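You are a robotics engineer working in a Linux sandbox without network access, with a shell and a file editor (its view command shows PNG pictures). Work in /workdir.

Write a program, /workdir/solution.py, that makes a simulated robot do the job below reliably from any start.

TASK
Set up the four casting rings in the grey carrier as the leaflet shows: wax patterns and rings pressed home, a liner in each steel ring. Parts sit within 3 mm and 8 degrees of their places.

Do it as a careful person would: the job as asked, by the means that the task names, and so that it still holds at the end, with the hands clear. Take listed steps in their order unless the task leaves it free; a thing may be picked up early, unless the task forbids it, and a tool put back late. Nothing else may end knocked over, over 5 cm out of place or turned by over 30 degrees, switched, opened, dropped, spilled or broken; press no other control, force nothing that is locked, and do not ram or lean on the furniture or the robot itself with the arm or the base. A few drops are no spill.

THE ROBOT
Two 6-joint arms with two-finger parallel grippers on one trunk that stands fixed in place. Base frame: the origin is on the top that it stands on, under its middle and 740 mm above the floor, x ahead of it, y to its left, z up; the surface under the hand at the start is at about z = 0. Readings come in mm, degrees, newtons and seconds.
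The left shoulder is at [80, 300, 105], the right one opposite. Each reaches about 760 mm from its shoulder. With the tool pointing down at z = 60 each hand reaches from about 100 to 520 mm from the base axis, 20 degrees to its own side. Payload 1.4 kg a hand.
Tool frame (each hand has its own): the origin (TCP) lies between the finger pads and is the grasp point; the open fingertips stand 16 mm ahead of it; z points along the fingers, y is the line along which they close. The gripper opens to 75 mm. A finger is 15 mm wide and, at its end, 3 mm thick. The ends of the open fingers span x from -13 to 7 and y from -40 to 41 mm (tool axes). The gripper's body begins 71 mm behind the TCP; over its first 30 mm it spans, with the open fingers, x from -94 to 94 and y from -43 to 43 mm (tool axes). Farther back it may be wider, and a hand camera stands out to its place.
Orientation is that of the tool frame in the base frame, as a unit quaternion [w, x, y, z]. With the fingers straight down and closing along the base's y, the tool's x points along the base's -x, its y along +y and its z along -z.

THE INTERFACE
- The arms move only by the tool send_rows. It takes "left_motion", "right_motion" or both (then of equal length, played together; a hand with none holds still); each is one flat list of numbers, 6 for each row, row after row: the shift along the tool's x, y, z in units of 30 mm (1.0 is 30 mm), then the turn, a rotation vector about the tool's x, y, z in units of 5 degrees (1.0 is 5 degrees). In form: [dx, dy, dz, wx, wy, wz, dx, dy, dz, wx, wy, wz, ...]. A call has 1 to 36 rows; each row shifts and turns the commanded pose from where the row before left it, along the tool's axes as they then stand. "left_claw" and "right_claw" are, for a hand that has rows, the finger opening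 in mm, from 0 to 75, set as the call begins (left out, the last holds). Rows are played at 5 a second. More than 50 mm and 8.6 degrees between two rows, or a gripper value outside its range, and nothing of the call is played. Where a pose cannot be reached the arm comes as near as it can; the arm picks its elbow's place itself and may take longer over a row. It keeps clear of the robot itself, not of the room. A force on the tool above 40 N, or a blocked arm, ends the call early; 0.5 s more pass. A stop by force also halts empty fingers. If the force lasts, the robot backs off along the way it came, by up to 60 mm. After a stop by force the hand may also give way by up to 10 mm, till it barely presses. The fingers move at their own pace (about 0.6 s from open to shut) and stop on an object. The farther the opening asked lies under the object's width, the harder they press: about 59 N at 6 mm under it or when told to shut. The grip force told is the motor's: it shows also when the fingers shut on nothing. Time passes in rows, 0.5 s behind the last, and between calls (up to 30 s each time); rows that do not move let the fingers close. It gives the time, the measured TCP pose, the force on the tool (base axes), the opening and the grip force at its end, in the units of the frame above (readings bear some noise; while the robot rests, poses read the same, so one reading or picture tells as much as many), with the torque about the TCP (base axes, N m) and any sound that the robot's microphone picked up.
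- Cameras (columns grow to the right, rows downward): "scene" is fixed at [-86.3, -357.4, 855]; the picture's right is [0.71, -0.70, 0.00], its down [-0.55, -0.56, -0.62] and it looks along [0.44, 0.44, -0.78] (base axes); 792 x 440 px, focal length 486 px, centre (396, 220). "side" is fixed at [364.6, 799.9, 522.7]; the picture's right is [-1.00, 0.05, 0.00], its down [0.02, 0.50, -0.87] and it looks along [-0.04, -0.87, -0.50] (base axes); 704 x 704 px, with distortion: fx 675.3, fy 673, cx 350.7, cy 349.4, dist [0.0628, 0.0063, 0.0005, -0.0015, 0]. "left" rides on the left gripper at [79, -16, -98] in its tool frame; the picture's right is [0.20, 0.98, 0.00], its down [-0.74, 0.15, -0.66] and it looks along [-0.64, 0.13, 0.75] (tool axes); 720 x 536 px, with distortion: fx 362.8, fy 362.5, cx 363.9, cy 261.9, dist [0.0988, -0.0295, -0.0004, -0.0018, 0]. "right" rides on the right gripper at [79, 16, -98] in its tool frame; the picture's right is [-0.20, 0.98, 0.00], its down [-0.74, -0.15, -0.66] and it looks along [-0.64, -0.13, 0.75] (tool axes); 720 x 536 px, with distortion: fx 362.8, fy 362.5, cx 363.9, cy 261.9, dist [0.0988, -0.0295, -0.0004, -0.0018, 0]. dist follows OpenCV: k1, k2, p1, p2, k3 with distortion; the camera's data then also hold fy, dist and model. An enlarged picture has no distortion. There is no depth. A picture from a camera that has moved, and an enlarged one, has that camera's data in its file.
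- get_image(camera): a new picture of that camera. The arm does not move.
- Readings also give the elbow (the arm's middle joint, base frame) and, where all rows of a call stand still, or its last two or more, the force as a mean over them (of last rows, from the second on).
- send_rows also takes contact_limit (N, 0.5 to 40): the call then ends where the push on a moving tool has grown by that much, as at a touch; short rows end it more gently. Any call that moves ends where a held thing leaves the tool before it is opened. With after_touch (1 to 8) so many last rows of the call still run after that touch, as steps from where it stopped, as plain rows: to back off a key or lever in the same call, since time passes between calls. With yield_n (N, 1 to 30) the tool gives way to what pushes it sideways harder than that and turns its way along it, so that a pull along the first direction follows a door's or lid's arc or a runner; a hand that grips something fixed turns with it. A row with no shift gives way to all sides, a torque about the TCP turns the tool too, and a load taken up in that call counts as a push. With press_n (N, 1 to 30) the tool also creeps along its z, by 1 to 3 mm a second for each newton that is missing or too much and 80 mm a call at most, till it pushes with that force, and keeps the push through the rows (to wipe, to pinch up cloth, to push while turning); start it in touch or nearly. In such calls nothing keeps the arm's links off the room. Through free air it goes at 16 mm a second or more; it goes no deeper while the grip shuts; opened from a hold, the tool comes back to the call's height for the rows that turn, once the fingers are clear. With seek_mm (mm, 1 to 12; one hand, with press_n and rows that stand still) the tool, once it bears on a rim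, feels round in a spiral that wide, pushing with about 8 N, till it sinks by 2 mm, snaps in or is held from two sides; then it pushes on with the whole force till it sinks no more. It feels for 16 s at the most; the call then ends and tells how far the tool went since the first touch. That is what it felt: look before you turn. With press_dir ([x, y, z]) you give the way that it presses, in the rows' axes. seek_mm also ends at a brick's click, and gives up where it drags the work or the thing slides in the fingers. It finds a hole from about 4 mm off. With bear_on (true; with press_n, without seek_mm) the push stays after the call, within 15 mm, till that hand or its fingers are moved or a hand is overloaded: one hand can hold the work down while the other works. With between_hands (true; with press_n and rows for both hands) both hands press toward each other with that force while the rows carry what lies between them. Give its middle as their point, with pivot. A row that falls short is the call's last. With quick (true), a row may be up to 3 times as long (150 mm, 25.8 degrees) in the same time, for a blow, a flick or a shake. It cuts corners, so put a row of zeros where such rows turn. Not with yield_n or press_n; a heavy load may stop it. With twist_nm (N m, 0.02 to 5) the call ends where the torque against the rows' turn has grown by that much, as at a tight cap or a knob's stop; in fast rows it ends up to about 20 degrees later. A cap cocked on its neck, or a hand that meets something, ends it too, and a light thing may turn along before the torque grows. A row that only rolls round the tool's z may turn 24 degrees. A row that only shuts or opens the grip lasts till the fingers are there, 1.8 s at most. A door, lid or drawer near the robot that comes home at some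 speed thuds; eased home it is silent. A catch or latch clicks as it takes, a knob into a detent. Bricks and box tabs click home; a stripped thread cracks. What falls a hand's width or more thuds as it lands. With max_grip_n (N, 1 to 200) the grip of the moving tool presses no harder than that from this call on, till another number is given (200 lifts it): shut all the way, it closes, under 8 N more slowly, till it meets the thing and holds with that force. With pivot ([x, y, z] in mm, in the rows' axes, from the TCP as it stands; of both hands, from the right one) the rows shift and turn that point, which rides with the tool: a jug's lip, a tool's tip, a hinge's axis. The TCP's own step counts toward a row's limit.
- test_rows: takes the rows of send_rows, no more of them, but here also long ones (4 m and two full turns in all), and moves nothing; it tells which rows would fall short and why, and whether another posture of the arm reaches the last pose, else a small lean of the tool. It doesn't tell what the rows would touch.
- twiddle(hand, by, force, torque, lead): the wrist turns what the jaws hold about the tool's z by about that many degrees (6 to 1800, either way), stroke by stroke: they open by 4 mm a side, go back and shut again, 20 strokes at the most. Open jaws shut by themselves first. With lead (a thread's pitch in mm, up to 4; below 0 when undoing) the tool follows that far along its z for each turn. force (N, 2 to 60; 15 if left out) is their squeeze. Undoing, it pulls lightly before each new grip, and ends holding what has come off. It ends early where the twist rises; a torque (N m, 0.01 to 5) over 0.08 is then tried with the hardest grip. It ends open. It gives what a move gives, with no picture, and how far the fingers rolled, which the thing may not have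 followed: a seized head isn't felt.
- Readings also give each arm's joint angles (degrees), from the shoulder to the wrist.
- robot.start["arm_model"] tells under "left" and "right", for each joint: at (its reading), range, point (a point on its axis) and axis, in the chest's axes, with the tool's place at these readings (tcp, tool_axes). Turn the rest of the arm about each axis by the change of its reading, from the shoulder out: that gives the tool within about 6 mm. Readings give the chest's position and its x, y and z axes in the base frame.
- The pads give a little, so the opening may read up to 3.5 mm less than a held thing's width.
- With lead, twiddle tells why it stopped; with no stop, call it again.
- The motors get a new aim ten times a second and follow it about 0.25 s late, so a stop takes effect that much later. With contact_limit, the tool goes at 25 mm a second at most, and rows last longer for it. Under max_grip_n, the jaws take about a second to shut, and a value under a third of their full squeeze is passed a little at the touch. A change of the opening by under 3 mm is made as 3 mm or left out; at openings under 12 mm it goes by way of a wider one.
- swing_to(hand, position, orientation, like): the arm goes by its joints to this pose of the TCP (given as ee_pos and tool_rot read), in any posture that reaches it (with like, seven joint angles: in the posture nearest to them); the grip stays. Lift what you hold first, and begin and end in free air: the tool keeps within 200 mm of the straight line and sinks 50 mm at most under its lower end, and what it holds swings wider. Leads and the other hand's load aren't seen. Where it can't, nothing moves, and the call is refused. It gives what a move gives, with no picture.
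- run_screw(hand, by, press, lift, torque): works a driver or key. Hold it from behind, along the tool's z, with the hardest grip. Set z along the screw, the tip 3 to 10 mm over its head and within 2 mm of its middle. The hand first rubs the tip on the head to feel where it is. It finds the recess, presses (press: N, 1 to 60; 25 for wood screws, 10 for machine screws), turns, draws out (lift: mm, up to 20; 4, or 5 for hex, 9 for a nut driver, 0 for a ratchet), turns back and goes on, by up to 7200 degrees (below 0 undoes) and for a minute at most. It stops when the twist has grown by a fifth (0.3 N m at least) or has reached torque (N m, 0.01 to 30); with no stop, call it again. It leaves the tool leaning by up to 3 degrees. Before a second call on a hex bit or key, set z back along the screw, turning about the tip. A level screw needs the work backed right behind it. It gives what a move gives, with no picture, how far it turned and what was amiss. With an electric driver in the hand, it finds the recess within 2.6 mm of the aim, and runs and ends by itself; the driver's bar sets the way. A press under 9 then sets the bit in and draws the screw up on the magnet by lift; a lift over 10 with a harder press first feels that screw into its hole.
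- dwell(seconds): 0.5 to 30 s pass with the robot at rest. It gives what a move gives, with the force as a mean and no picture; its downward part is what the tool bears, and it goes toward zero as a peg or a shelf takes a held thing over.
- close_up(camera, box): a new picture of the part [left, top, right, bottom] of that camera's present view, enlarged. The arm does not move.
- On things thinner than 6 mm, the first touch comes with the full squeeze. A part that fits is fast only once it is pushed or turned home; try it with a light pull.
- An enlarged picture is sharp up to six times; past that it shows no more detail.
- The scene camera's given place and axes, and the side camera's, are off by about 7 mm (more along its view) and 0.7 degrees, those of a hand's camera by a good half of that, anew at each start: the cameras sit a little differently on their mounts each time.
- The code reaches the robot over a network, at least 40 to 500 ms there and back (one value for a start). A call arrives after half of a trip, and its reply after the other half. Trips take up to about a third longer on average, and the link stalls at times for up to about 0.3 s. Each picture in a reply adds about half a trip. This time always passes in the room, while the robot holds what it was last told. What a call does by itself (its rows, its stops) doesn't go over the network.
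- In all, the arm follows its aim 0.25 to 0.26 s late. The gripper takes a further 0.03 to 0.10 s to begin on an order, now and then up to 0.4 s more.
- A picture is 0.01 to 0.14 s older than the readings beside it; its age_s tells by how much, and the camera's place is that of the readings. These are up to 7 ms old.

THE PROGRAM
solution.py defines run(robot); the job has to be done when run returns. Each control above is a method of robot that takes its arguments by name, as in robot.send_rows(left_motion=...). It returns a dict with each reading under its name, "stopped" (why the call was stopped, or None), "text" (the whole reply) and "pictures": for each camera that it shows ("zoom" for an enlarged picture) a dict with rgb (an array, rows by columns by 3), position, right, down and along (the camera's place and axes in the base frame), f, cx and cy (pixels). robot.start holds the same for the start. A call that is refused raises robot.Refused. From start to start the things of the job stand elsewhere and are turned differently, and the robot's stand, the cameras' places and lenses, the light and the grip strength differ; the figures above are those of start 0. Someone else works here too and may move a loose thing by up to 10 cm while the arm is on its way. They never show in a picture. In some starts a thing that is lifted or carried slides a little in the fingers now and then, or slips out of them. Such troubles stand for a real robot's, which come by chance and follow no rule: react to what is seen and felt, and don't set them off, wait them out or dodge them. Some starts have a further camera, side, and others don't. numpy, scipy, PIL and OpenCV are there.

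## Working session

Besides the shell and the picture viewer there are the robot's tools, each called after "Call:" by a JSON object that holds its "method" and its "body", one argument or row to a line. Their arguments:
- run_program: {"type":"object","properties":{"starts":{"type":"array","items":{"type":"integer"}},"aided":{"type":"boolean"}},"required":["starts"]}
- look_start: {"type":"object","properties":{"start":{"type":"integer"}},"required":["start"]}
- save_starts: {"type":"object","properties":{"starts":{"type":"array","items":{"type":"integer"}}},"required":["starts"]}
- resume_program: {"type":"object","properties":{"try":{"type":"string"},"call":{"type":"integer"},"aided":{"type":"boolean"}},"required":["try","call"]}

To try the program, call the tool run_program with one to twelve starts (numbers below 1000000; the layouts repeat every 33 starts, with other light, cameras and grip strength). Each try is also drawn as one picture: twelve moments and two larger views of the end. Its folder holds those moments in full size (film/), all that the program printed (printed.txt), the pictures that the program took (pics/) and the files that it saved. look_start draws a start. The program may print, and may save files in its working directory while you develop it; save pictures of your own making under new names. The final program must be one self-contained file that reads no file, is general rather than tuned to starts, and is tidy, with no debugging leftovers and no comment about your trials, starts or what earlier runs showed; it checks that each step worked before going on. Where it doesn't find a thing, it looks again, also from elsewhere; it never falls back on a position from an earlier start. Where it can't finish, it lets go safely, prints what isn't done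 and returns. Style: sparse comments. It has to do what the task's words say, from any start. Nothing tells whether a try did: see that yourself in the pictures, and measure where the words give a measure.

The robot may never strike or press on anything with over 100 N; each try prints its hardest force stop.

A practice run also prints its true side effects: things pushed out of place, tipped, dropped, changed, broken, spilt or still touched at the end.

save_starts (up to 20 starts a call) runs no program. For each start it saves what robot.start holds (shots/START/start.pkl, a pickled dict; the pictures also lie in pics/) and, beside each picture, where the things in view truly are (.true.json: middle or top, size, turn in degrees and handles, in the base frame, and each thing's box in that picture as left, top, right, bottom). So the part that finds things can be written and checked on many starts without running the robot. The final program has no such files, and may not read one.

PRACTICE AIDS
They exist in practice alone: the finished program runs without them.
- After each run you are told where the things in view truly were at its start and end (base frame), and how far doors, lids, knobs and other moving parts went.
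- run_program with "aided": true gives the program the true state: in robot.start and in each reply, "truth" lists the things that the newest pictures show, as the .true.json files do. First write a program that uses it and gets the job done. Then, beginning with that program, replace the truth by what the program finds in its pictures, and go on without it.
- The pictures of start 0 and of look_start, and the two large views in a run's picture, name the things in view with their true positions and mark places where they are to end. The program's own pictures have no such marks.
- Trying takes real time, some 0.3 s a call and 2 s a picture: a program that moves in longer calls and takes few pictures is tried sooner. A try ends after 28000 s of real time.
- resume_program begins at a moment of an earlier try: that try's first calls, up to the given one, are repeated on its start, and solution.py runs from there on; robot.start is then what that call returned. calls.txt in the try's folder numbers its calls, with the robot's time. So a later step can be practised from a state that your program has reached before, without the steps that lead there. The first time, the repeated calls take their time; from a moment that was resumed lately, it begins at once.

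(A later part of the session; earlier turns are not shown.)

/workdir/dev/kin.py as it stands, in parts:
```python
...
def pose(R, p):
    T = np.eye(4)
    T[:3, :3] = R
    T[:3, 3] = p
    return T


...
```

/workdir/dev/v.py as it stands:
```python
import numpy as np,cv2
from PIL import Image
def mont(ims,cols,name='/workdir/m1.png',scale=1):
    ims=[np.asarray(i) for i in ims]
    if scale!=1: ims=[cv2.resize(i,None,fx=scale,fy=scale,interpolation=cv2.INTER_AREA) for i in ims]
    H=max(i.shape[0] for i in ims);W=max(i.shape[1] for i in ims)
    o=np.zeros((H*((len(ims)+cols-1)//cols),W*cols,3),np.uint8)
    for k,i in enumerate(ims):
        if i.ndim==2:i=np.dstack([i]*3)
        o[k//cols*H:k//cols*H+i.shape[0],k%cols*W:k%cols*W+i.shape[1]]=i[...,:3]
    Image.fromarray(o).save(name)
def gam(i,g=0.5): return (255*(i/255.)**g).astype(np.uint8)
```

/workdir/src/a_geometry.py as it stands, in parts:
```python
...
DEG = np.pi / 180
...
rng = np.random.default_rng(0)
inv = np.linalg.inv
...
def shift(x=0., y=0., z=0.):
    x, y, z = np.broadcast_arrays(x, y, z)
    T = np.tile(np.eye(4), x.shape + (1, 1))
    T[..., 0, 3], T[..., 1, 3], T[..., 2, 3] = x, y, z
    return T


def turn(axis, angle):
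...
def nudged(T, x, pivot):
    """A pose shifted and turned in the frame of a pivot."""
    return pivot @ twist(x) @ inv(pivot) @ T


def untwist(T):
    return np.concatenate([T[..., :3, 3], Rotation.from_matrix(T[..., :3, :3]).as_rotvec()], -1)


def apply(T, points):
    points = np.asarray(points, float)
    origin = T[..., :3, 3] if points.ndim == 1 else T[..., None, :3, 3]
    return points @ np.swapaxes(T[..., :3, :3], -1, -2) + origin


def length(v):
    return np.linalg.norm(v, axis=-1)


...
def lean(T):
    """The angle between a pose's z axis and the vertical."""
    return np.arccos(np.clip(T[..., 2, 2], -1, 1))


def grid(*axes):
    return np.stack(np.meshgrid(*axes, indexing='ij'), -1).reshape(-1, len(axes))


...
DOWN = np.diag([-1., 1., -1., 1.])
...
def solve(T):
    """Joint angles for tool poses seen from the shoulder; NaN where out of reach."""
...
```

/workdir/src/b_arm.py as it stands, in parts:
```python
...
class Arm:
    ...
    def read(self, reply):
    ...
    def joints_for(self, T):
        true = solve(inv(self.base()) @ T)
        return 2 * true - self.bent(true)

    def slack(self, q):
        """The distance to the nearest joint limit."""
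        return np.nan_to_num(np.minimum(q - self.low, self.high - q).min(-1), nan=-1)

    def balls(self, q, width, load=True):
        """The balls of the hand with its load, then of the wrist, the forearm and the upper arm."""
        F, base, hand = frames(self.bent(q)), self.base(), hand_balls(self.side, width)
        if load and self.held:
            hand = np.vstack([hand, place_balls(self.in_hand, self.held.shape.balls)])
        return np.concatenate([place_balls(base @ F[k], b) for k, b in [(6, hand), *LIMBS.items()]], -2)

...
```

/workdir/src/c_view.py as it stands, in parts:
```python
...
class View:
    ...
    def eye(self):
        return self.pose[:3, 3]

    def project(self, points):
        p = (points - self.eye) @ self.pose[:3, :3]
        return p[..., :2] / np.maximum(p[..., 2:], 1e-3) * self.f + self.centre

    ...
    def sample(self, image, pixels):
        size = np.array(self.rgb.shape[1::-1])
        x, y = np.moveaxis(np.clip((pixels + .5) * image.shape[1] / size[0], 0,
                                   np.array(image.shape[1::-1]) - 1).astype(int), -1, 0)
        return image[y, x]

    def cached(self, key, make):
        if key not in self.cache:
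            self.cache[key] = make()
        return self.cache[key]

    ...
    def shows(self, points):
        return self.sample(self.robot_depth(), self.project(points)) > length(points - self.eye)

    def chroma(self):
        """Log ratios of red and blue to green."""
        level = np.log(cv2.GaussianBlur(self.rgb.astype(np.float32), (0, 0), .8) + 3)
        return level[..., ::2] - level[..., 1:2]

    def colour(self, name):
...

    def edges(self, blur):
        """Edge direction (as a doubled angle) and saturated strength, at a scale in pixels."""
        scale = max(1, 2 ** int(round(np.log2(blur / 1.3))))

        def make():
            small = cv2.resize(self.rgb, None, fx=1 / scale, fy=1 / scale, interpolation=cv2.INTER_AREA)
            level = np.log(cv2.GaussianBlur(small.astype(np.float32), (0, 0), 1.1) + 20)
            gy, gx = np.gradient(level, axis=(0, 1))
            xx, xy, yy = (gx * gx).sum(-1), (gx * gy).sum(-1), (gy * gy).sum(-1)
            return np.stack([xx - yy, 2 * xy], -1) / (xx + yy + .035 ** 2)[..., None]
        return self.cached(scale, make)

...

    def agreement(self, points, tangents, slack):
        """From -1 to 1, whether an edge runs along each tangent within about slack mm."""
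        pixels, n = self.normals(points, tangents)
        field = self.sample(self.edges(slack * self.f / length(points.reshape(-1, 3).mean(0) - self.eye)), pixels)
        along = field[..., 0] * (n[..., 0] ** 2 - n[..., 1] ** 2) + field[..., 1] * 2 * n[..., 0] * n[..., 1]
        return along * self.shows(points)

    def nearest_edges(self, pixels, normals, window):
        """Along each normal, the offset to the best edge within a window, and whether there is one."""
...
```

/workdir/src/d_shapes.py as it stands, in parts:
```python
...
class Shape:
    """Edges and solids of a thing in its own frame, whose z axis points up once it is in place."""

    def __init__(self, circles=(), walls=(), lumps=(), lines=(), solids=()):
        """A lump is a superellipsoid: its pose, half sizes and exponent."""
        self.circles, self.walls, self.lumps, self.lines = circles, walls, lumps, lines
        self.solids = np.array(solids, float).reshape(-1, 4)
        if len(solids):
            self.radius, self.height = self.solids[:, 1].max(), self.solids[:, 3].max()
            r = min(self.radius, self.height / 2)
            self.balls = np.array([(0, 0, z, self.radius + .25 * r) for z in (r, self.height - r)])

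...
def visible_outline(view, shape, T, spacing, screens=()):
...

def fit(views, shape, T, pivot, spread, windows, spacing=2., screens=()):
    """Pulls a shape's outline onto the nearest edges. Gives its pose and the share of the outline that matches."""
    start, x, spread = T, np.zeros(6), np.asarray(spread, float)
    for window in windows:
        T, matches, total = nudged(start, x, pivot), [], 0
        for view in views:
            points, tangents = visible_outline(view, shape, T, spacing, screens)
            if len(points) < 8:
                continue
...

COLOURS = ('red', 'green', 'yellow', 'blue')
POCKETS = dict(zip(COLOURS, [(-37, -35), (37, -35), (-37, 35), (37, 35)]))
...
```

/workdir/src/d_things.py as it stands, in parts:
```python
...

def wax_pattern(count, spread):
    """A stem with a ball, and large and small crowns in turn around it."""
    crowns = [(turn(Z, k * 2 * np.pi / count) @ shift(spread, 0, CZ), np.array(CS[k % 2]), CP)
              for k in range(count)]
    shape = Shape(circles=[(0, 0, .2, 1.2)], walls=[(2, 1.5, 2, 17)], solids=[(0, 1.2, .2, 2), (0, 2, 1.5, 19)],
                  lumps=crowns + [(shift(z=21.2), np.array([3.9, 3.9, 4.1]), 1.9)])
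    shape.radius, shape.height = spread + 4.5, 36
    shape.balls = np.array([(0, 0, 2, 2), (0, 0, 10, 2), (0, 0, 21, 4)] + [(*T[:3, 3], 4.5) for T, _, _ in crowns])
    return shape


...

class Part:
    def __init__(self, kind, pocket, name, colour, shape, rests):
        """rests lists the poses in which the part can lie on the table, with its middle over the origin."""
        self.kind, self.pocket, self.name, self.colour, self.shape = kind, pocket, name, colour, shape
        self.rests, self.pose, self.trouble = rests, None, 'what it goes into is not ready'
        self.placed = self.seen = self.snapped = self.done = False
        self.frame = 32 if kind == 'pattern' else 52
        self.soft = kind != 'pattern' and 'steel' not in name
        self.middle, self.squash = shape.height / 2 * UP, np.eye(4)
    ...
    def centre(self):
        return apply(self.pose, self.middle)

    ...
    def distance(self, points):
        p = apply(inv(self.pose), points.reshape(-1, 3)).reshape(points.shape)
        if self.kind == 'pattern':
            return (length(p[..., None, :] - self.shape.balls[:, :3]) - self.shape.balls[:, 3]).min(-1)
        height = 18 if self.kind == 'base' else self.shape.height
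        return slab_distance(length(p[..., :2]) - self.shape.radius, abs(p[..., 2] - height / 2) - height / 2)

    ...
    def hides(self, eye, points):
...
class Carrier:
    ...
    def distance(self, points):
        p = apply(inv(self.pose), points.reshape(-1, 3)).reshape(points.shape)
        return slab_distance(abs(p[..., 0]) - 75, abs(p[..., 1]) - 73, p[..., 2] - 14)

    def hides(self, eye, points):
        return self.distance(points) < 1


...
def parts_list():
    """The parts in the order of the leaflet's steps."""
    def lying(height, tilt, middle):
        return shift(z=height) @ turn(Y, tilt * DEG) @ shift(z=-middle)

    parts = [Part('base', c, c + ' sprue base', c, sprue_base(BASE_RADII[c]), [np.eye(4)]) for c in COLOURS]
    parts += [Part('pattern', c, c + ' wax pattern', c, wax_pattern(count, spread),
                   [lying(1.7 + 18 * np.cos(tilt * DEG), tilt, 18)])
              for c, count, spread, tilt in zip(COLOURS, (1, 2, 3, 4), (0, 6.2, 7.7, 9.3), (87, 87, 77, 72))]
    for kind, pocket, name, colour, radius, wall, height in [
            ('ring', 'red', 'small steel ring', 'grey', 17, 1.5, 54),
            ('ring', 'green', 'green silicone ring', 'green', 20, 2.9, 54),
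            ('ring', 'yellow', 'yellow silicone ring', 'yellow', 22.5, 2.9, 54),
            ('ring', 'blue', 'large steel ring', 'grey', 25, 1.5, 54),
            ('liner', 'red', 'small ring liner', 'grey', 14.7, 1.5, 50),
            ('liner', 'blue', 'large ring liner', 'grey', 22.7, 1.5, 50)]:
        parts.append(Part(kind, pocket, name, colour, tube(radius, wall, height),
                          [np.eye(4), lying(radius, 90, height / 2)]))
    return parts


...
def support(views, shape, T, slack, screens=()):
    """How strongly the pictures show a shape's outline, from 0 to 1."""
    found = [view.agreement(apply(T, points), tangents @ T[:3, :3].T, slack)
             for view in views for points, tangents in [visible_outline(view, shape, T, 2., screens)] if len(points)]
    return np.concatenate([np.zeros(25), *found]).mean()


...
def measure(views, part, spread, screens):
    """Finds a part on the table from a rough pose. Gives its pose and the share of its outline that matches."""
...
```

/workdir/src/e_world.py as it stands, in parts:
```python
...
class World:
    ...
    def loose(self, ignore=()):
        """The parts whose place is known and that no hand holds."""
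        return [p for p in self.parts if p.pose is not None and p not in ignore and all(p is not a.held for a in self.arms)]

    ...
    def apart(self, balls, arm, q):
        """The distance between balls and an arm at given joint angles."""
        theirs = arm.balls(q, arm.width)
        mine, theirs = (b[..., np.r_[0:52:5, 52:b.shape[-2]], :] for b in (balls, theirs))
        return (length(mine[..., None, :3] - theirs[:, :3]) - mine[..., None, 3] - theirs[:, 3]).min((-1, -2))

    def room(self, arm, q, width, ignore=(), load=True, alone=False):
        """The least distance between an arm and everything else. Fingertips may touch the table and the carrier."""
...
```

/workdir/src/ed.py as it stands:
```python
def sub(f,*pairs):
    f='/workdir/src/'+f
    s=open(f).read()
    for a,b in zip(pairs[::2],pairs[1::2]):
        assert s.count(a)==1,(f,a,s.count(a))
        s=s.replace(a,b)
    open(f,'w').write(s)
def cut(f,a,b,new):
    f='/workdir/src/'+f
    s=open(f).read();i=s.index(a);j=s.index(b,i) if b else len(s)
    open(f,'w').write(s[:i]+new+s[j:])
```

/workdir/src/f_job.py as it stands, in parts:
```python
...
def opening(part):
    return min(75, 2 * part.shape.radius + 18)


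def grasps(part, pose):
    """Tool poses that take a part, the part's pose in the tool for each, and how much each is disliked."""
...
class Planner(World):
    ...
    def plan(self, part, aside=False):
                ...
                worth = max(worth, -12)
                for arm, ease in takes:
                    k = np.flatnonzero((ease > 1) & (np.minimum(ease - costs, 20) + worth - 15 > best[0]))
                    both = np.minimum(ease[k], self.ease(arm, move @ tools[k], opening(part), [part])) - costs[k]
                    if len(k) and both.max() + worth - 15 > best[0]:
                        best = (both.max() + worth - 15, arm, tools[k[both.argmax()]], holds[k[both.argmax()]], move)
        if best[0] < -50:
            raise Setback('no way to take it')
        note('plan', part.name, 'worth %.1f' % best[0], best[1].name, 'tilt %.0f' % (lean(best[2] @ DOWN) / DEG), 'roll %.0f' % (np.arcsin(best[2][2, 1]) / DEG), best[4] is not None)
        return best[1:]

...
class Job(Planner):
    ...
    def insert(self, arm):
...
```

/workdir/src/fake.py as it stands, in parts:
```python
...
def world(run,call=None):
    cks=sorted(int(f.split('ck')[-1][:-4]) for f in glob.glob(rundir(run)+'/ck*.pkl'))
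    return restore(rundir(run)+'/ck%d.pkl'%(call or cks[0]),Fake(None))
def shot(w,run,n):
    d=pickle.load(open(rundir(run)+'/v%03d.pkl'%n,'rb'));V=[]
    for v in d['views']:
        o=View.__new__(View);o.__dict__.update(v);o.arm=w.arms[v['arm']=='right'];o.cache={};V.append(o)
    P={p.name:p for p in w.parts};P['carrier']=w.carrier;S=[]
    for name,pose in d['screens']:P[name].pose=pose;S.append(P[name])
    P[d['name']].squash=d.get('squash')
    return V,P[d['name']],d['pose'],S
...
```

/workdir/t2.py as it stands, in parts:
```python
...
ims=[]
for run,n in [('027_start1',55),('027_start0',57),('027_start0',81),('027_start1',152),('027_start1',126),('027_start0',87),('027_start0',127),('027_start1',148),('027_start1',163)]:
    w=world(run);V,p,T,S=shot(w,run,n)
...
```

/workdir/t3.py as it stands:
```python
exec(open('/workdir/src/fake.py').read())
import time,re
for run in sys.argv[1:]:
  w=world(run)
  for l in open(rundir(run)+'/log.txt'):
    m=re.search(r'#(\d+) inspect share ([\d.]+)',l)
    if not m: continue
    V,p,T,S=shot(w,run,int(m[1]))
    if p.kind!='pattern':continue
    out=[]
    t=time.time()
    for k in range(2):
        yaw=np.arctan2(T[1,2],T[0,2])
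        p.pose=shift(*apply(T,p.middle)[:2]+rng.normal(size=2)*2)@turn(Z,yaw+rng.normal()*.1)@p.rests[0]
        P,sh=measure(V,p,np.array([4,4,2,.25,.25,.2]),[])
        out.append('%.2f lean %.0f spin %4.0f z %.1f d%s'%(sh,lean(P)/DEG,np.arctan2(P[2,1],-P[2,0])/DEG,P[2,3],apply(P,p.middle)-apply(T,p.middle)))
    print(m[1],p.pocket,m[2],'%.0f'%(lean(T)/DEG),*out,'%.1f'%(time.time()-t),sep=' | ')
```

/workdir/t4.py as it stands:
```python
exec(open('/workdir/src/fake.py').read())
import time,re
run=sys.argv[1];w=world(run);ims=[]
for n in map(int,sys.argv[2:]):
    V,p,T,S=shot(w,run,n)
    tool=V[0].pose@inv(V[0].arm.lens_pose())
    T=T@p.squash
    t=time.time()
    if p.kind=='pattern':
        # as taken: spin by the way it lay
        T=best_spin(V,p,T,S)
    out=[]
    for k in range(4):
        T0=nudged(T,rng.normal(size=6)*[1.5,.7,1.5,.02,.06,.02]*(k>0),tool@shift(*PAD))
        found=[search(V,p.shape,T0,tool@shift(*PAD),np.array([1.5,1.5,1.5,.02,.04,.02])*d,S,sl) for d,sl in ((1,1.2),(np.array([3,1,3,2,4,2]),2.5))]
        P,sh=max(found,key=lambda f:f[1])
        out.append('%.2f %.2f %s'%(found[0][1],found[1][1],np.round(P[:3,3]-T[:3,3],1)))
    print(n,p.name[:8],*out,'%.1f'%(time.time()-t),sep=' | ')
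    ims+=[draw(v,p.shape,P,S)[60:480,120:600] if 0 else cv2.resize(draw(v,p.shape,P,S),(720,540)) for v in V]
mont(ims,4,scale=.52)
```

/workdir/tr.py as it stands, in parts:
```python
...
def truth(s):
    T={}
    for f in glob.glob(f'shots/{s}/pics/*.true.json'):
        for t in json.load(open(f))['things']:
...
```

View /workdir/m2.png

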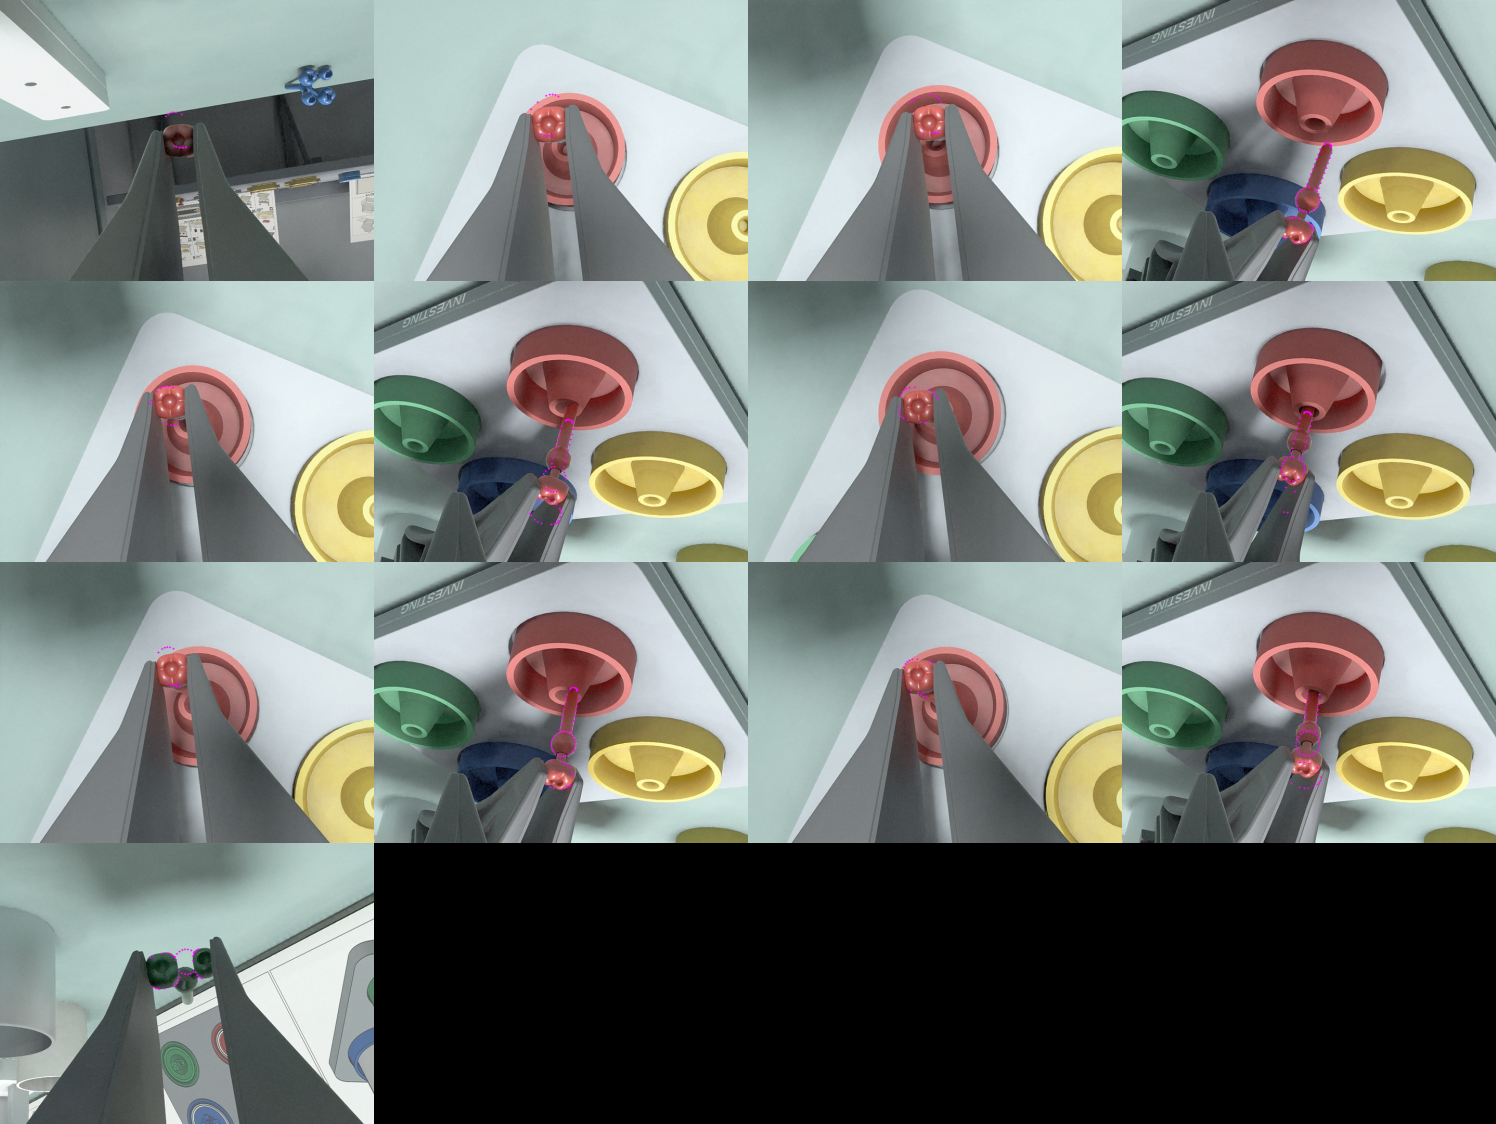

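```bash
cd /workdir; cat > t5.py <<'E'
exec(open('/workdir/src/fake.py').read())
ims=[]
for run,n in [('027_start0',82),('027_start0',83),('027_start0',123),('027_start0',127),('027_start0',87),('027_start1',57),('027_start1',125),('027_start1',56),('027_start0',58),('027_start1',149)]:
    try:
        w=world(run);V,p,T,S=shot(w,run,n)
    except Exception as e: continue
    v=V[-1];c=v.project(apply(T,[0,0,22])).astype(int);h=int(24*v.f/length(v.eye-T[:3,3]))
    crop=lambda a:cv2.resize(np.pad(a,((300,300),(300,300),(0,0)))[c[1]+300-h:c[1]+300+h,c[0]+300-h:c[0]+300+h],(300,300))
    ims+=[crop(gam(v.rgb,.6)),crop(np.repeat(np.uint8(v.colour(p.colour))[...,None]*255,3,2))]
mont(ims,6,scale=.8)
E
python3 t5.py
```

```text
(no output)
```

View /workdir/m1.png

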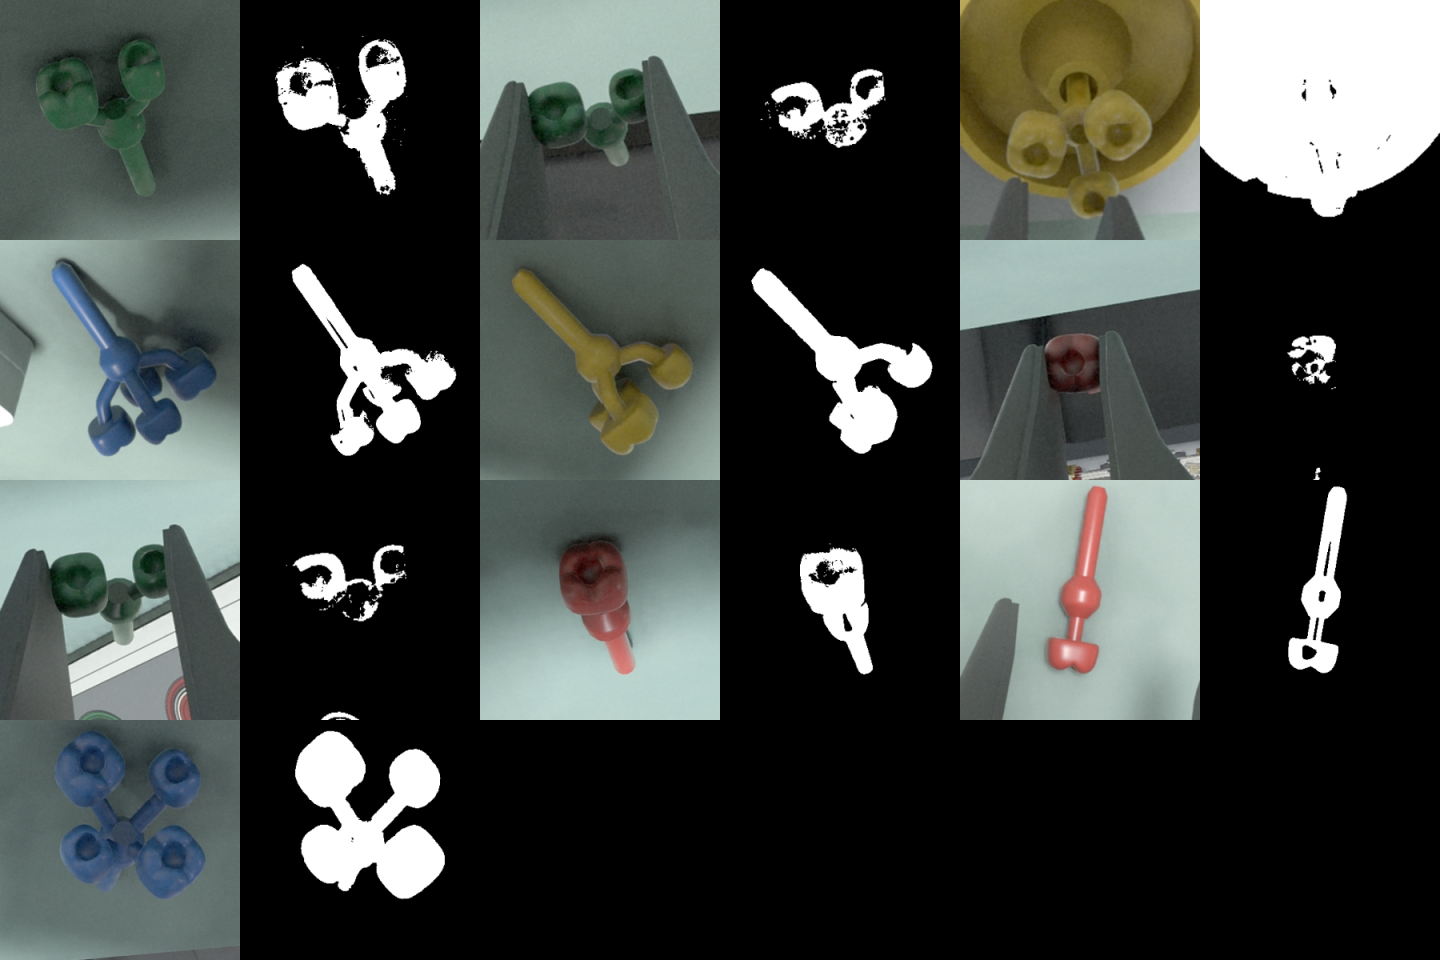

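```bash
cd /workdir; cat > e1.py <<'E'
import sys;sys.path.insert(0,'/workdir/src')
from ed import *
sub('c_view.py','''    def edges(self, blur):''','''    def tint(self, colour, pixels):
        """How much an edge at each pixel counts for a thing of this colour, if one is given."""
        if colour is None:
            return np.ones(pixels.shape[:-1])
        return self.sample(self.cached((colour,), lambda: cv2.dilate(np.float32(self.colour(colour)), np.ones((7, 7)))),
                           pixels) * .5 + .5

    def edges(self, blur):''',
'def agreement(self, points, tangents, slack):','def agreement(self, points, tangents, slack, colour=None):',
'return along * self.shows(points)','return along * self.shows(points) * self.tint(colour, pixels)')
cut('d_shapes.py','def fit(views','COLOURS = ','''def fit(views, shape, start, pivot, spread, windows, spacing=2., screens=(), x=np.zeros(6)):
    """Pulls a shape's outline onto the nearest edges. Gives its pose and the share of the outline that matches."""
    spread = np.asarray(spread, float)
    for window in windows:
        T, matches, total = nudged(start, x, pivot), [], 0
        for view in views:
            points, tangents = visible_outline(view, shape, T, spacing, screens)
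            if len(points) < 8:
                continue
            reach = max(window * view.f / length(T[:3, 3] - view.eye), 1.8)
            pixels, normals = view.normals(apply(T, points), tangents @ T[:3, :3].T)
            offset, found = view.nearest_edges(pixels, normals, reach)
            matches.append((view, points[found], pixels[found] + offset[found, None] * normals[found],
                            normals[found] * 3.5 / reach))
            total += len(points)
        if sum(len(m[1]) for m in matches) < 8:
            return start, 0.
        tint = np.concatenate([view.tint(shape.colour, edges) for view, _, edges, _ in matches])

        def misses(x):
            T = nudged(start, x, pivot)
            return np.concatenate([((view.project(apply(T, points)) - edges) * normals).sum(-1)
                                   for view, points, edges, normals in matches])

        for _ in range(4):
            miss = misses(x)
            J = np.array([misses(x + step) - miss for step in np.diag(spread) * 1e-3]).T * 1e3
            weighted = J.T * .25 * tint ** 2 / (1 + miss ** 2)
            x = x - spread * np.linalg.solve(weighted @ J + np.eye(6), weighted @ miss + x / spread)
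    return nudged(start, x, pivot), (tint[abs(misses(x)) < 1.5].sum() + 4) / (total + 12)


def search(views, shape, T, pivot, spread, screens=(), slack=1.5, finest=.4):
    """Like fit, for a start that may be farther off than the edges lie apart."""
    outlines = [(view, *visible_outline(view, shape, T, 2., screens)) for view in views]
    trials, spread = rng.normal(size=(1500, 6)), np.asarray(spread, float)
    for scale in (1, .6, .35):
        poses = nudged(T, trials * spread, pivot)
        scores = [view.agreement(apply(poses, points), tangents @ np.swapaxes(poses[:, :3, :3], 1, 2), slack * scale,
                                 shape.colour) for view, points, tangents in outlines if len(points)]
        scores = np.hstack([np.zeros((len(trials), 5))] + scores).mean(-1)
        best = trials[np.argsort(.004 * (trials ** 2).sum(-1) - scores)[:15]]
        trials = np.repeat(best, 60, 0) + rng.normal(size=(900, 6)) * .3 * scale
    rival = best[length(best - best[0]).argmax()]
    fits = [fit(views, shape, T, pivot, spread, np.geomspace(window, finest, 4), 1., screens, x * spread)
            for x, window in ((np.zeros(6), 2.5), (best[0], 1.2), (rival, 1.2))]
    return max(fits, key=lambda pair: pair[1] - .004 * ((untwist(inv(pivot) @ pair[0] @ inv(T) @ pivot) / spread) ** 2).sum())


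''')
sub('d_shapes.py','lines=(), solids=()):','lines=(), solids=(), colour=None):','''        self.circles, self.walls, self.lumps, self.lines = circles, walls, lumps, lines
''','''        self.circles, self.walls, self.lumps, self.lines, self.colour = circles, walls, lumps, lines, colour
''')
cut('d_things.py','def wax_pattern(','class Part:','''def wax_pattern(colour, count, spread):
    """A stem with a ball, and large and small crowns in turn around it."""
    crowns = [(turn(Z, k * 2 * np.pi / count) @ shift(spread, 0, 32.7), np.array([(4.5, 5, 3.1), (3.3, 4.3, 3.1)][k % 2]), 3.3)
              for k in range(count)]
    shape = Shape(circles=[(0, 0, .2, 1.2)], walls=[(2, 1.5, 2, 17)], solids=[(0, 1.2, .2, 2), (0, 2, 1.5, 19)],
                  lumps=crowns + [(shift(z=21.2), np.array([3.9, 3.9, 4.1]), 1.9)], colour=colour)
    shape.radius, shape.height = spread + 4.5, 36
    shape.balls = np.array([(0, 0, 2, 2), (0, 0, 10, 2), (0, 0, 21, 4)] + [(*T[:3, 3], 4.5) for T, _, _ in crowns])
    return shape


''')
sub('d_things.py','wax_pattern(count, spread),','wax_pattern(c, count, spread),','tangents @ T[:3, :3].T, slack)\n             for view','tangents @ T[:3, :3].T, slack, shape.colour)\n             for view')
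E
python3 e1.py; python3 t3.py 027_start0 > o0.txt & python3 t3.py 027_start1 > o1.txt; wait; cat o0.txt o1.txt | cut -d'|' -f1,2,5,6 | sed -E 's/d\[[^]]*\]//g' | paste - -; python3 t4.py 027_start1 62 65 68 77 92 125; cp m1.png m2.png;  python3 t4.py 027_start0 83 89 94 100 121 222 225
```

```text
57 | red | 0.83 lean 87 spin  104 z 3.5  | 0.85 lean 88 spin   84 z 3.5  	78 | green | 0.81 lean 87 spin   96 z 3.6  | 0.80 lean 87 spin   99 z 3.6  
81 | green | 0.84 lean 87 spin   93 z 2.6  | 0.84 lean 87 spin   95 z 2.6  	84 | yellow | 0.74 lean 77 spin  -65 z 2.1  | 0.74 lean 77 spin  -65 z 2.1  
87 | yellow | 0.80 lean 77 spin  -65 z 2.8  | 0.80 lean 77 spin  -65 z 2.8  	127 | blue | 0.80 lean 72 spin   51 z 1.6  | 0.80 lean 72 spin   51 z 1.6  
128 | green | 0.86 lean 86 spin   92 z 3.5  | 0.85 lean 86 spin   92 z 3.5  	131 | green | 0.58 lean 79 spin   95 z -0.7  | 0.57 lean 86 spin   92 z 3.3  
139 | blue | 0.79 lean 72 spin -128 z 1.7  | 0.79 lean 72 spin   52 z 1.7  	140 | green | 0.81 lean 86 spin   94 z 2.1  | 0.79 lean 86 spin   91 z 2.1  
148 | blue | 0.79 lean 71 spin   52 z 0.6  | 0.80 lean 72 spin -128 z 0.7  	149 | green | 0.70 lean 82 spin   93 z 1.5  | 0.72 lean 82 spin   95 z 1.6  
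157 | blue | 0.60 lean 74 spin  153 z 2.3  | 0.59 lean 74 spin  -27 z 2.3  	158 | green | 0.70 lean 88 spin   84 z 2.7  | 0.71 lean 89 spin   77 z 2.9  
166 | blue | 0.64 lean 71 spin -129 z 1.1  | 0.65 lean 72 spin   52 z 1.1  	167 | green | 0.75 lean 88 spin   95 z 3.8  | 0.72 lean 88 spin   94 z 4.1  
175 | blue | 0.83 lean 72 spin   52 z 1.0  | 0.83 lean 72 spin -128 z 1.0  	176 | green | 0.85 lean 86 spin   96 z 3.7  | 0.84 lean 86 spin   97 z 3.8  
184 | blue | 0.57 lean 69 spin -133 z 0.8  | 0.59 lean 71 spin   51 z 1.2  	55 | red | 0.78 lean 87 spin   80 z 3.7  | 0.78 lean 87 spin -104 z 3.7  
120 | green | 0.79 lean 87 spin   98 z 4.2  | 0.79 lean 87 spin   98 z 4.1  	123 | green | 0.85 lean 87 spin   92 z 3.5  | 0.84 lean 87 spin   92 z 3.5  
126 | yellow | 0.90 lean 76 spin  -66 z 2.3  | 0.89 lean 76 spin  -66 z 2.3  	129 | yellow | 0.83 lean 77 spin  -67 z 3.0  | 0.84 lean 78 spin  -67 z 3.1  
148 | blue | 0.81 lean 72 spin   52 z 1.9  | 0.81 lean 72 spin   52 z 1.9  	150 | red | 0.81 lean 87 spin   83 z 3.6  | 0.82 lean 87 spin   85 z 3.6  
152 | green | 0.88 lean 85 spin   93 z 3.4  | 0.88 lean 85 spin   93 z 3.4  	155 | green | 0.86 lean 87 spin   96 z 2.9  | 0.86 lean 87 spin   96 z 2.9  
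163 | blue | 0.75 lean 72 spin -129 z 0.7  | 0.74 lean 72 spin -129 z 0.7  	182 | red | 0.75 lean 87 spin  -96 z 2.4  | 0.74 lean 87 spin   88 z 2.4  
185 | red | 0.81 lean 87 spin   86 z 3.4  | 0.81 lean 87 spin  -93 z 3.4  	203 | green | 0.75 lean 90 spin  115 z 3.0  | 0.73 lean 93 spin  115 z 4.7  
216 | green | 0.76 lean 86 spin   93 z 2.3  | 0.75 lean 88 spin   83 z 2.6  	229 | green | 0.72 lean 86 spin   93 z 3.2  | 0.72 lean 86 spin   94 z 3.3  
242 | green | 0.83 lean 86 spin   94 z 3.3  | 0.83 lean 86 spin   93 z 3.2  	255 | green | 0.79 lean 86 spin   94 z 3.5  | 0.79 lean 86 spin   94 z 3.5  
62 | red wax  | 0.58 0.80 [-3.   3.4 -6.1] | 0.58 0.77 [-2.9  3.4 -6.1] | 0.74 0.80 [-1.9  2.8 -6.9] | 0.59 0.77 [-2.9  3.4 -6.1] | 1.9
65 | red wax  | 0.56 0.70 [-1.7  1.3 -6. ] | 0.47 0.73 [-1.1  1.  -6.9] | 0.63 0.68 [-3.4  2.5 -5.8] | 0.62 0.73 [-2.6  1.9 -6.6] | 2.0
68 | red wax  | 0.59 0.54 [-0.2  0.   2.1] | 0.58 0.52 [ 0.   0.3 -3.6] | 0.52 0.52 [ 1.4 -2.2  5.5] | 0.49 0.49 [0.9 0.1 3.4] | 2.0
77 | red wax  | 0.66 0.74 [-0.2 -0.5 -6.2] | 0.71 0.71 [ 0.4 -1.1 -7. ] | 0.51 0.61 [ 1.1 -1.  -7.2] | 0.64 0.72 [ 0.5 -1.2 -7. ] | 2.0
92 | red wax  | 0.56 0.56 [-0.3 -0.2 -3.1] | 0.52 0.62 [-0.9 -0.1 -5.7] | 0.54 0.57 [-0.7 -0.2 -3.1] | 0.51 0.55 [-1.3  0.3 -2.6] | 1.9
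125 | green wa | 0.51 0.60 [-0.3  2.3 -5.7] | 0.45 0.53 [-1.5  3.8 -9. ] | 0.47 0.52 [-1.2  3.6 -7.9] | 0.45 0.56 [ -1.5   4.3 -10.6] | 1.3
83 | green wa | 0.44 0.44 [-0.1 -1.6  1.8] | 0.41 0.38 [0.  0.5 1.2] | 0.33 0.44 [0.4 1.6 0.4] | 0.43 0.38 [ 0.7 -1.9 -5.2] | 1.4
89 | yellow w | 0.63 0.66 [ 0.1  0.1 -0.2] | 0.68 0.65 [-0.1 -0.1  1. ] | 0.62 0.66 [ 0.1  0.1 -0.1] | 0.64 0.67 [-0.   0.   0.1] | 1.7
94 | yellow w | 0.66 0.67 [0.  0.1 0. ] | 0.66 0.62 [ 0.1  0.2 -0. ] | 0.68 0.67 [-0.1 -0.2  0.1] | 0.67 0.63 [-0.2 -0.2  0. ] | 3.5
100 | yellow w | 0.55 0.58 [ 3.1 -3.4 -0.4] | 0.54 0.53 [ 3.8 -3.2  0.2] | 0.56 0.56 [ 2.6 -2.4  0. ] | 0.50 0.58 [ 3.1 -3.4 -0.4] | 3.4
121 | yellow w | 0.54 0.61 [ 1.8 -1.6 -0.5] | 0.54 0.60 [ 1.8 -1.5 -0.4] | 0.52 0.64 [ 1.7 -1.7 -0.4] | 0.59 0.59 [ 1.5 -0.9 -0.3] | 3.3
222 | small ri | 0.80 0.83 [-0.1  0.1 -0. ] | 0.79 0.82 [-0.1  0.1  0. ] | 0.79 0.81 [-0.1  0.1  0. ] | 0.81 0.81 [-0.1  0.1  0. ] | 2.6
225 | small ri | 0.85 0.85 [ 0.  -0.1  4.7] | 0.84 0.58 [ 0.  -0.1  4.7] | 0.85 0.85 [ 0.  -0.1  4.7] | 0.58 0.86 [ 0.  -0.1  4.7] | 2.7
```

```bash
cd /workdir; cat > t6.py <<'E'
exec(open('/workdir/src/fake.py').read())
w=world('027_start0',586);V,p,T,S=shot(w,'027_start0',127);p.pose=T
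p.pose,sh=measure(V,p,np.array([4,4,2,.25,.25,.2]),[])
tools,holds,costs=grasps(p,p.pose)
for a in w.arms:
    print(a.name,a.shyness)
    q=np.array([a.joints_for(shift(z=r)@tools) for r in (0,25,55)])
    sl=a.slack(q).min(0)/DEG
    for k in np.flatnonzero(sl>3):
        b=a.balls(q[0,k],opening(p),False);d={}
        for t in [w.clutter,w.carrier]+w.leaflets+w.loose([p]):
            g=(t.distance(b[:,:3])-b[:,3])[:-3]
            if g.min()<6:d[getattr(t,'name',type(t).__name__)]=(round(g.min(),1),int(g.argmin()))
        print(k,'%.0f'%sl[k],'tilt %.0f'%(lean(tools[k]@DOWN)/DEG),costs[k],'%.1f'%w.room(a,q[0,k],opening(p),[p],False,True),d)
im=np.uint8(np.clip(w.clutter.height*2.5+30*w.clutter.bare,0,255));im=np.repeat(im[...,None],3,2)
im=cv2.resize(im,None,fx=5,fy=5,interpolation=0)
for t in w.loose():
    c=t.centre[:2]-w.clutter.CORNER[:2];cv2.circle(im,(int(c[1]),int(c[0])),int(t.shape.radius),(255,80,80),1)
cv2.imwrite('m1.png',im[::-1,::-1,::-1]);print(p.pose[:3,3],p.pose[:3,2])
E
python3 t6.py
```

```text
left 0
0 41 tilt 45 0.0 -6.5 {'Clutter': (np.float64(-6.5), 12)}
1 46 tilt 47 9.0 -4.5 {'Clutter': (np.float64(-4.5), 18)}
2 41 tilt 47 9.0 -5.1 {'Clutter': (np.float64(-5.1), 6)}
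3 55 tilt 30 0.0 -5.6 {'Clutter': (np.float64(-5.6), 12)}
4 49 tilt 33 9.0 -3.0 {'Clutter': (np.float64(-3.0), 6)}
5 56 tilt 33 9.0 -3.9 {'Clutter': (np.float64(-3.9), 0)}
6 33 tilt 15 0.0 -4.9 {'Clutter': (np.float64(-4.9), 6)}
7 27 tilt 21 9.0 -3.9 {'Clutter': (np.float64(-3.9), 6)}
8 34 tilt 21 9.0 -3.1 {'Clutter': (np.float64(-3.1), 0)}
9 10 tilt 0 0.0 -4.5 {'Clutter': (np.float64(-4.5), 0)}
10 4 tilt 15 9.0 -9.5 {'Clutter': (np.float64(-4.6), 6), 'Leaflet': (np.float64(-9.5), 77)}
11 11 tilt 15 9.0 -2.4 {'Clutter': (np.float64(-2.4), 0)}
right 0
[429.39 286.35   1.65] [0.94 0.11 0.31]
```

View /workdir/m1.png

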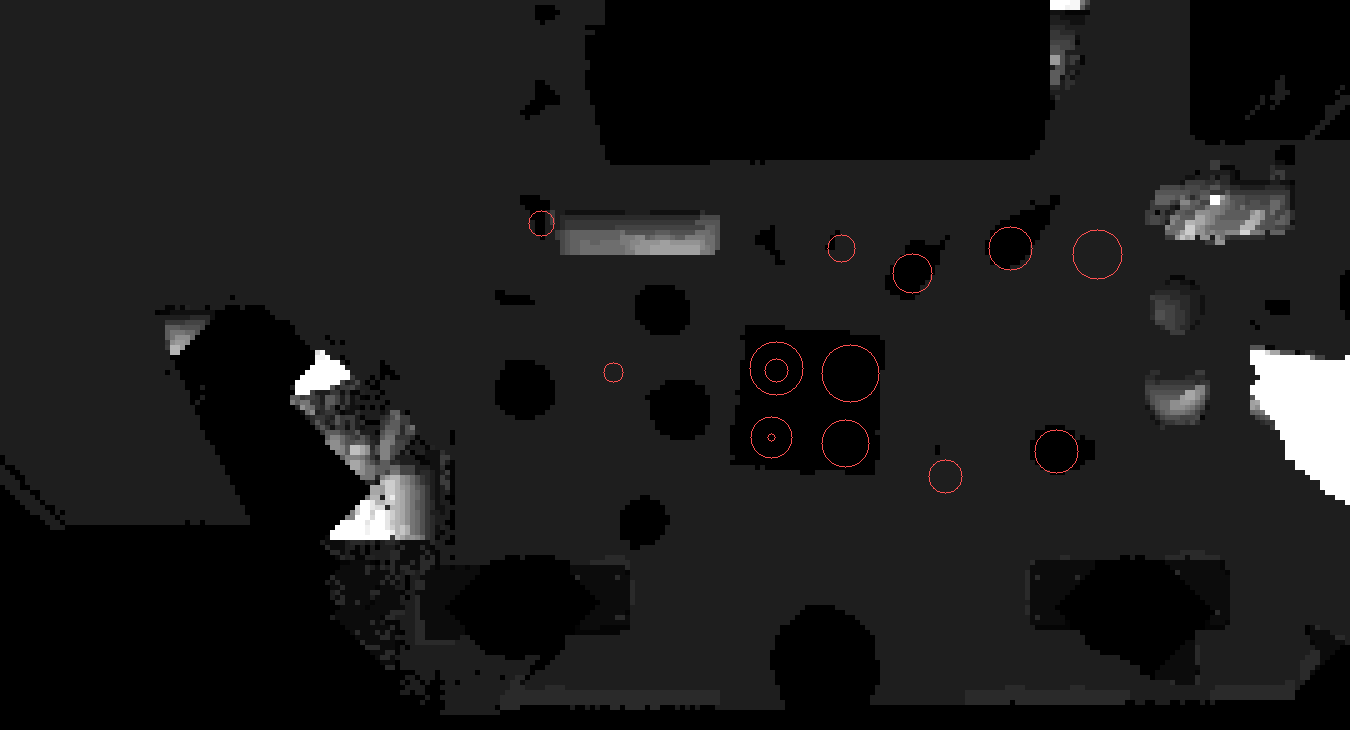

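```bash
cd /workdir; cat tr.py; ls; ls dev | head -50; python3 -c "
from tr import *
for k,t in truth(0).items(): print(t)
" | cut -c1-260
```

```text
import json,glob,sys
def truth(s):
    T={}
    for f in glob.glob(f'shots/{s}/pics/*.true.json'):
        for t in json.load(open(f))['things']:
            T[t['name']]=t
    return T
if __name__=='__main__':
    for s in range(33):
        T=truth(s)
        print('---',s,len(T))
        if s<6:
          for n in sorted(T):
            t=T[n]; print('  ',n.ljust(24),t['centre'],t['size'],t['yaw'],t['tilt'],{k:v for k,v in t.items() if k not in('name','centre','size','yaw','tilt','box')})
dev
e1.py
m.py
m1.png
m2.png
o0.txt
o1.txt
pics
runs
shots
solution.py
src
src_bak1
src_bak2
start0
t1.py
t2.py
t3.py
t4.py
t5.py
t6.py
tr.py
body.py
c1.py
c2.py
c3.py
c4.py
c5.py
c6.py
cal.pkl
cal2.pkl
e.py
k0.py
kin.py
mk.sh
mot0.py
t1.py
t2.py
t3.py
t4.py
t5.py
v.py
{'name': 'ring carrier', 'centre': [255.0, 19.0, 7.0], 'size': [150.0, 146.0, 14.0], 'yaw': -95.0, 'tilt': 0, 'foot_top_z': [0.0, 14.0]}
{'name': 'red sprue base', 'centre': [139.0, 183.0, 11.0], 'size': [43.0, 43.0, 22.0], 'yaw': 15.0, 'tilt': 0, 'foot_top_z': [0.0, 22.0]}
{'name': 'small ring liner', 'centre': [411.0, -13.0, 25.0], 'size': [29.0, 29.0, 50.0], 'yaw': -34.0, 'tilt': 0, 'foot_top_z': [0.0, 50.0]}
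{'name': 'green sprue base', 'centre': [348.0, 161.0, 11.0], 'size': [49.0, 49.0, 22.0], 'yaw': -32.0, 'tilt': 0, 'foot_top_z': [0.0, 22.0], 'box': [77, -23, 166, -1]}
{'name': 'yellow sprue base', 'centre': [270.0, 302.0, 11.0], 'size': [54.0, 54.0, 22.0], 'yaw': 79.0, 'tilt': 0, 'foot_top_z': [0.0, 22.0]}
{'name': 'blue sprue base', 'centre': [249.0, 145.0, 11.0], 'size': [59.0, 59.0, 22.0], 'yaw': -90.0, 'tilt': 0, 'foot_top_z': [0.0, 22.0]}
{'name': 'large ring liner', 'centre': [410.0, -181.0, 25.0], 'size': [45.0, 45.0, 50.0], 'yaw': -113.0, 'tilt': 0, 'foot_top_z': [0.0, 50.0]}
{'name': 'red wax pattern', 'centre': [361.0, 310.0, 4.0], 'size': [9.0, 10.0, 36.0], 'yaw': -158.0, 'tilt': 87, 'foot_top_z': [-2.0, 10.0], 'box': [399, 35, 466, 80]}
{'name': 'small steel ring', 'centre': [183.0, -115.0, 17.0], 'size': [34.0, 34.0, 54.0], 'yaw': -75.0, 'tilt': 90, 'foot_top_z': [0.0, 34.0]}
{'name': 'green wax pattern', 'centre': [554.0, 286.0, 4.0], 'size': [20.0, 10.0, 36.0], 'yaw': 41.0, 'tilt': 87, 'foot_top_z': [-3.0, 11.0], 'box': [305, 283, 347, 308]}
{'name': 'green silicone ring', 'centre': [385.0, -84.0, 20.0], 'size': [40.0, 40.0, 54.0], 'yaw': 52.0, 'tilt': 90, 'foot_top_z': [0.0, 40.0]}
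{'name': 'yellow wax pattern', 'centre': [409.0, 51.0, 6.0], 'size': [21.0, 22.0, 36.0], 'yaw': -55.0, 'tilt': 77, 'foot_top_z': [-12.0, 24.0]}
{'name': 'yellow silicone ring', 'centre': [207.0, -226.0, 27.0], 'size': [45.0, 45.0, 54.0], 'yaw': -127.0, 'tilt': 0, 'foot_top_z': [0.0, 54.0]}
{'name': 'blue wax pattern', 'centre': [440.0, 285.0, 7.0], 'size': [28.0, 26.0, 36.0], 'yaw': 82.0, 'tilt': 72, 'foot_top_z': [-16.0, 30.0], 'box': [332, 152, 370, 212]}
{'name': 'large steel ring', 'centre': [403.0, -268.0, 27.0], 'size': [50.0, 50.0, 54.0], 'yaw': -160.0, 'tilt': 0, 'foot_top_z': [0.0, 54.0]}
{'name': 'green post', 'centre': [442.0, -338.0, 53.0], 'size': [14.0, 26.0, 94.0], 'yaw': -90.0, 'tilt': 0, 'foot_top_z': [6.0, 100.0]}
```

```bash
cd /workdir; grep -E 'liner|review' runs/027_start1/log.txt | tail -8; grep -E '=====|review' runs/026_start0/log.txt runs/025_start0/log.txt | tail -32
```

```text
[1228] #267 review share 0.74 [ 0.  -0.2  2. ] 2.44
[1319] #289 review share 0.80 [-0.3  0.4  1.3] 1.19
[1335] #291 review share 0.80 [-0.5  0.8  0.2] 1.57
[1337] ===== small ring liner t=1887
[1345] plan small ring liner worth 17.0 right tilt 15 roll 0 False
[1424] #322 review share 0.95 [0.  0.8 0. ] 0.05
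[1429] #324 review share 0.78 [-0.5  0.8  0.2] 1.36
[1434] #326 review share 0.95 [-0.   1.   0.9] 0.18
runs/025_start0/log.txt:[376] ===== small steel ring t=0
runs/025_start0/log.txt:[387] ===== green silicone ring t=22
runs/025_start0/log.txt:[413] #13 review share 0.79 [-0.4  0.1  2.5] 0.11
runs/025_start0/log.txt:[418] #15 review share 0.79 [-1.   0.4  2.3] 1.13
runs/025_start0/log.txt:[431] #18 review share 0.74 [-0.9  0.3  1. ] 1.37
runs/025_start0/log.txt:[431] ===== yellow silicone ring t=121
runs/025_start0/log.txt:[464] #32 review share 0.65 [ 0.  -0.1  2.4] 0.31
runs/025_start0/log.txt:[467] #34 review share 0.76 [-0.4  0.4  2.2] 1.12
runs/025_start0/log.txt:[481] #37 review share 0.82 [-0.7  0.3  0.8] 1.07
```

```bash
cd /workdir; cat runs/026_start0/log.txt | tail -5; cat > t5.py <<'E'
exec(open('/workdir/src/fake.py').read())
ims=[]
L=[('027_start1',322),('027_start1',324),('027_start1',326),('027_start1',291),('027_start0',229),('027_start0',231),('027_start0',234),('027_start0',240)]
for run,n in L:
    w=world(run);V,p,T,S=shot(w,run,n)
    for v in V:
        seat=w.seat(w.parts[12]);r=13.2
        P=apply(seat@turn(Z,np.arange(24)*np.pi/12),grid([r],[0],np.arange(20,47,3.))).reshape(-1,3)
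        ring=w.parts[8];ring.pose=w.seat(ring);lin=w.parts[12];lin.pose=seat
        ok=v.shows(P)&~ring.hides(v.eye,P)&~lin.hides(v.eye,P)
        px=v.project(P[ok]);ch=v.sample(v.chroma(),px)-v.arm.cast
        print(n,ok.sum(),np.median(ch,0),v.sample(v.colour('red'),px).mean(),np.median(v.sample(v.rgb,px),0))
        im=gam(v.rgb,.6).copy()
        for q in px.astype(int):cv2.circle(im,tuple(map(int,q)),1,(0,255,255),-1)
        ims.append(cv2.resize(im,(720,540)))
mont(ims,3,scale=.6)
E
python3 t5.py
```

```text
[4] 7 [ 47.8  17.9   1.5 -12.7  31.3  74.5] every row is in reach
[4] 8 [ -1.8 -23.1  57.3 -17.5 -26.9 -60. ] left hand would fall short: row 28, 29, 30 (row 28: the arm would meet the robot's body; short by 9.0 mm and 3.0 degrees; no clear posture reaches the last pose from here)
[4] 9 [ 69.3 -11.9  48.6 -63.  -27.1 -45.3] every row is in reach
[4] 10 [ 18.1   2.5   7.2  -7.2  67.6 106. ] every row is in reach
[4] 11 [ 24.9  39.6  43.4 -17.7  -8.9 -21.5] every row is in reach
322 76 [-0.02 -0.1 ] 0.05263157894736842 [28. 25. 25.]
324 80 [-0.01 -0.1 ] 0.0875 [29.5 26.  24.5]
326 79 [-0.03 -0.1 ] 0.0759493670886076 [27. 26. 25.]
291 78 [ 1.08 -0.11] 1.0 [31.  8.  8.]
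229 72 [ 1.05 -0.11] 0.9305555555555556 [27.   7.   5.5]
231 71 [ 1.08 -0.13] 0.9436619718309859 [27.  7.  6.]
234 29 [ 0.97 -0.17] 1.0 [48. 14. 12.]
234 67 [ 0.68 -0.09] 0.9701492537313433 [79. 39. 37.]
240 72 [ 1.04 -0.13] 0.9861111111111112 [30.  8.  7.]
```

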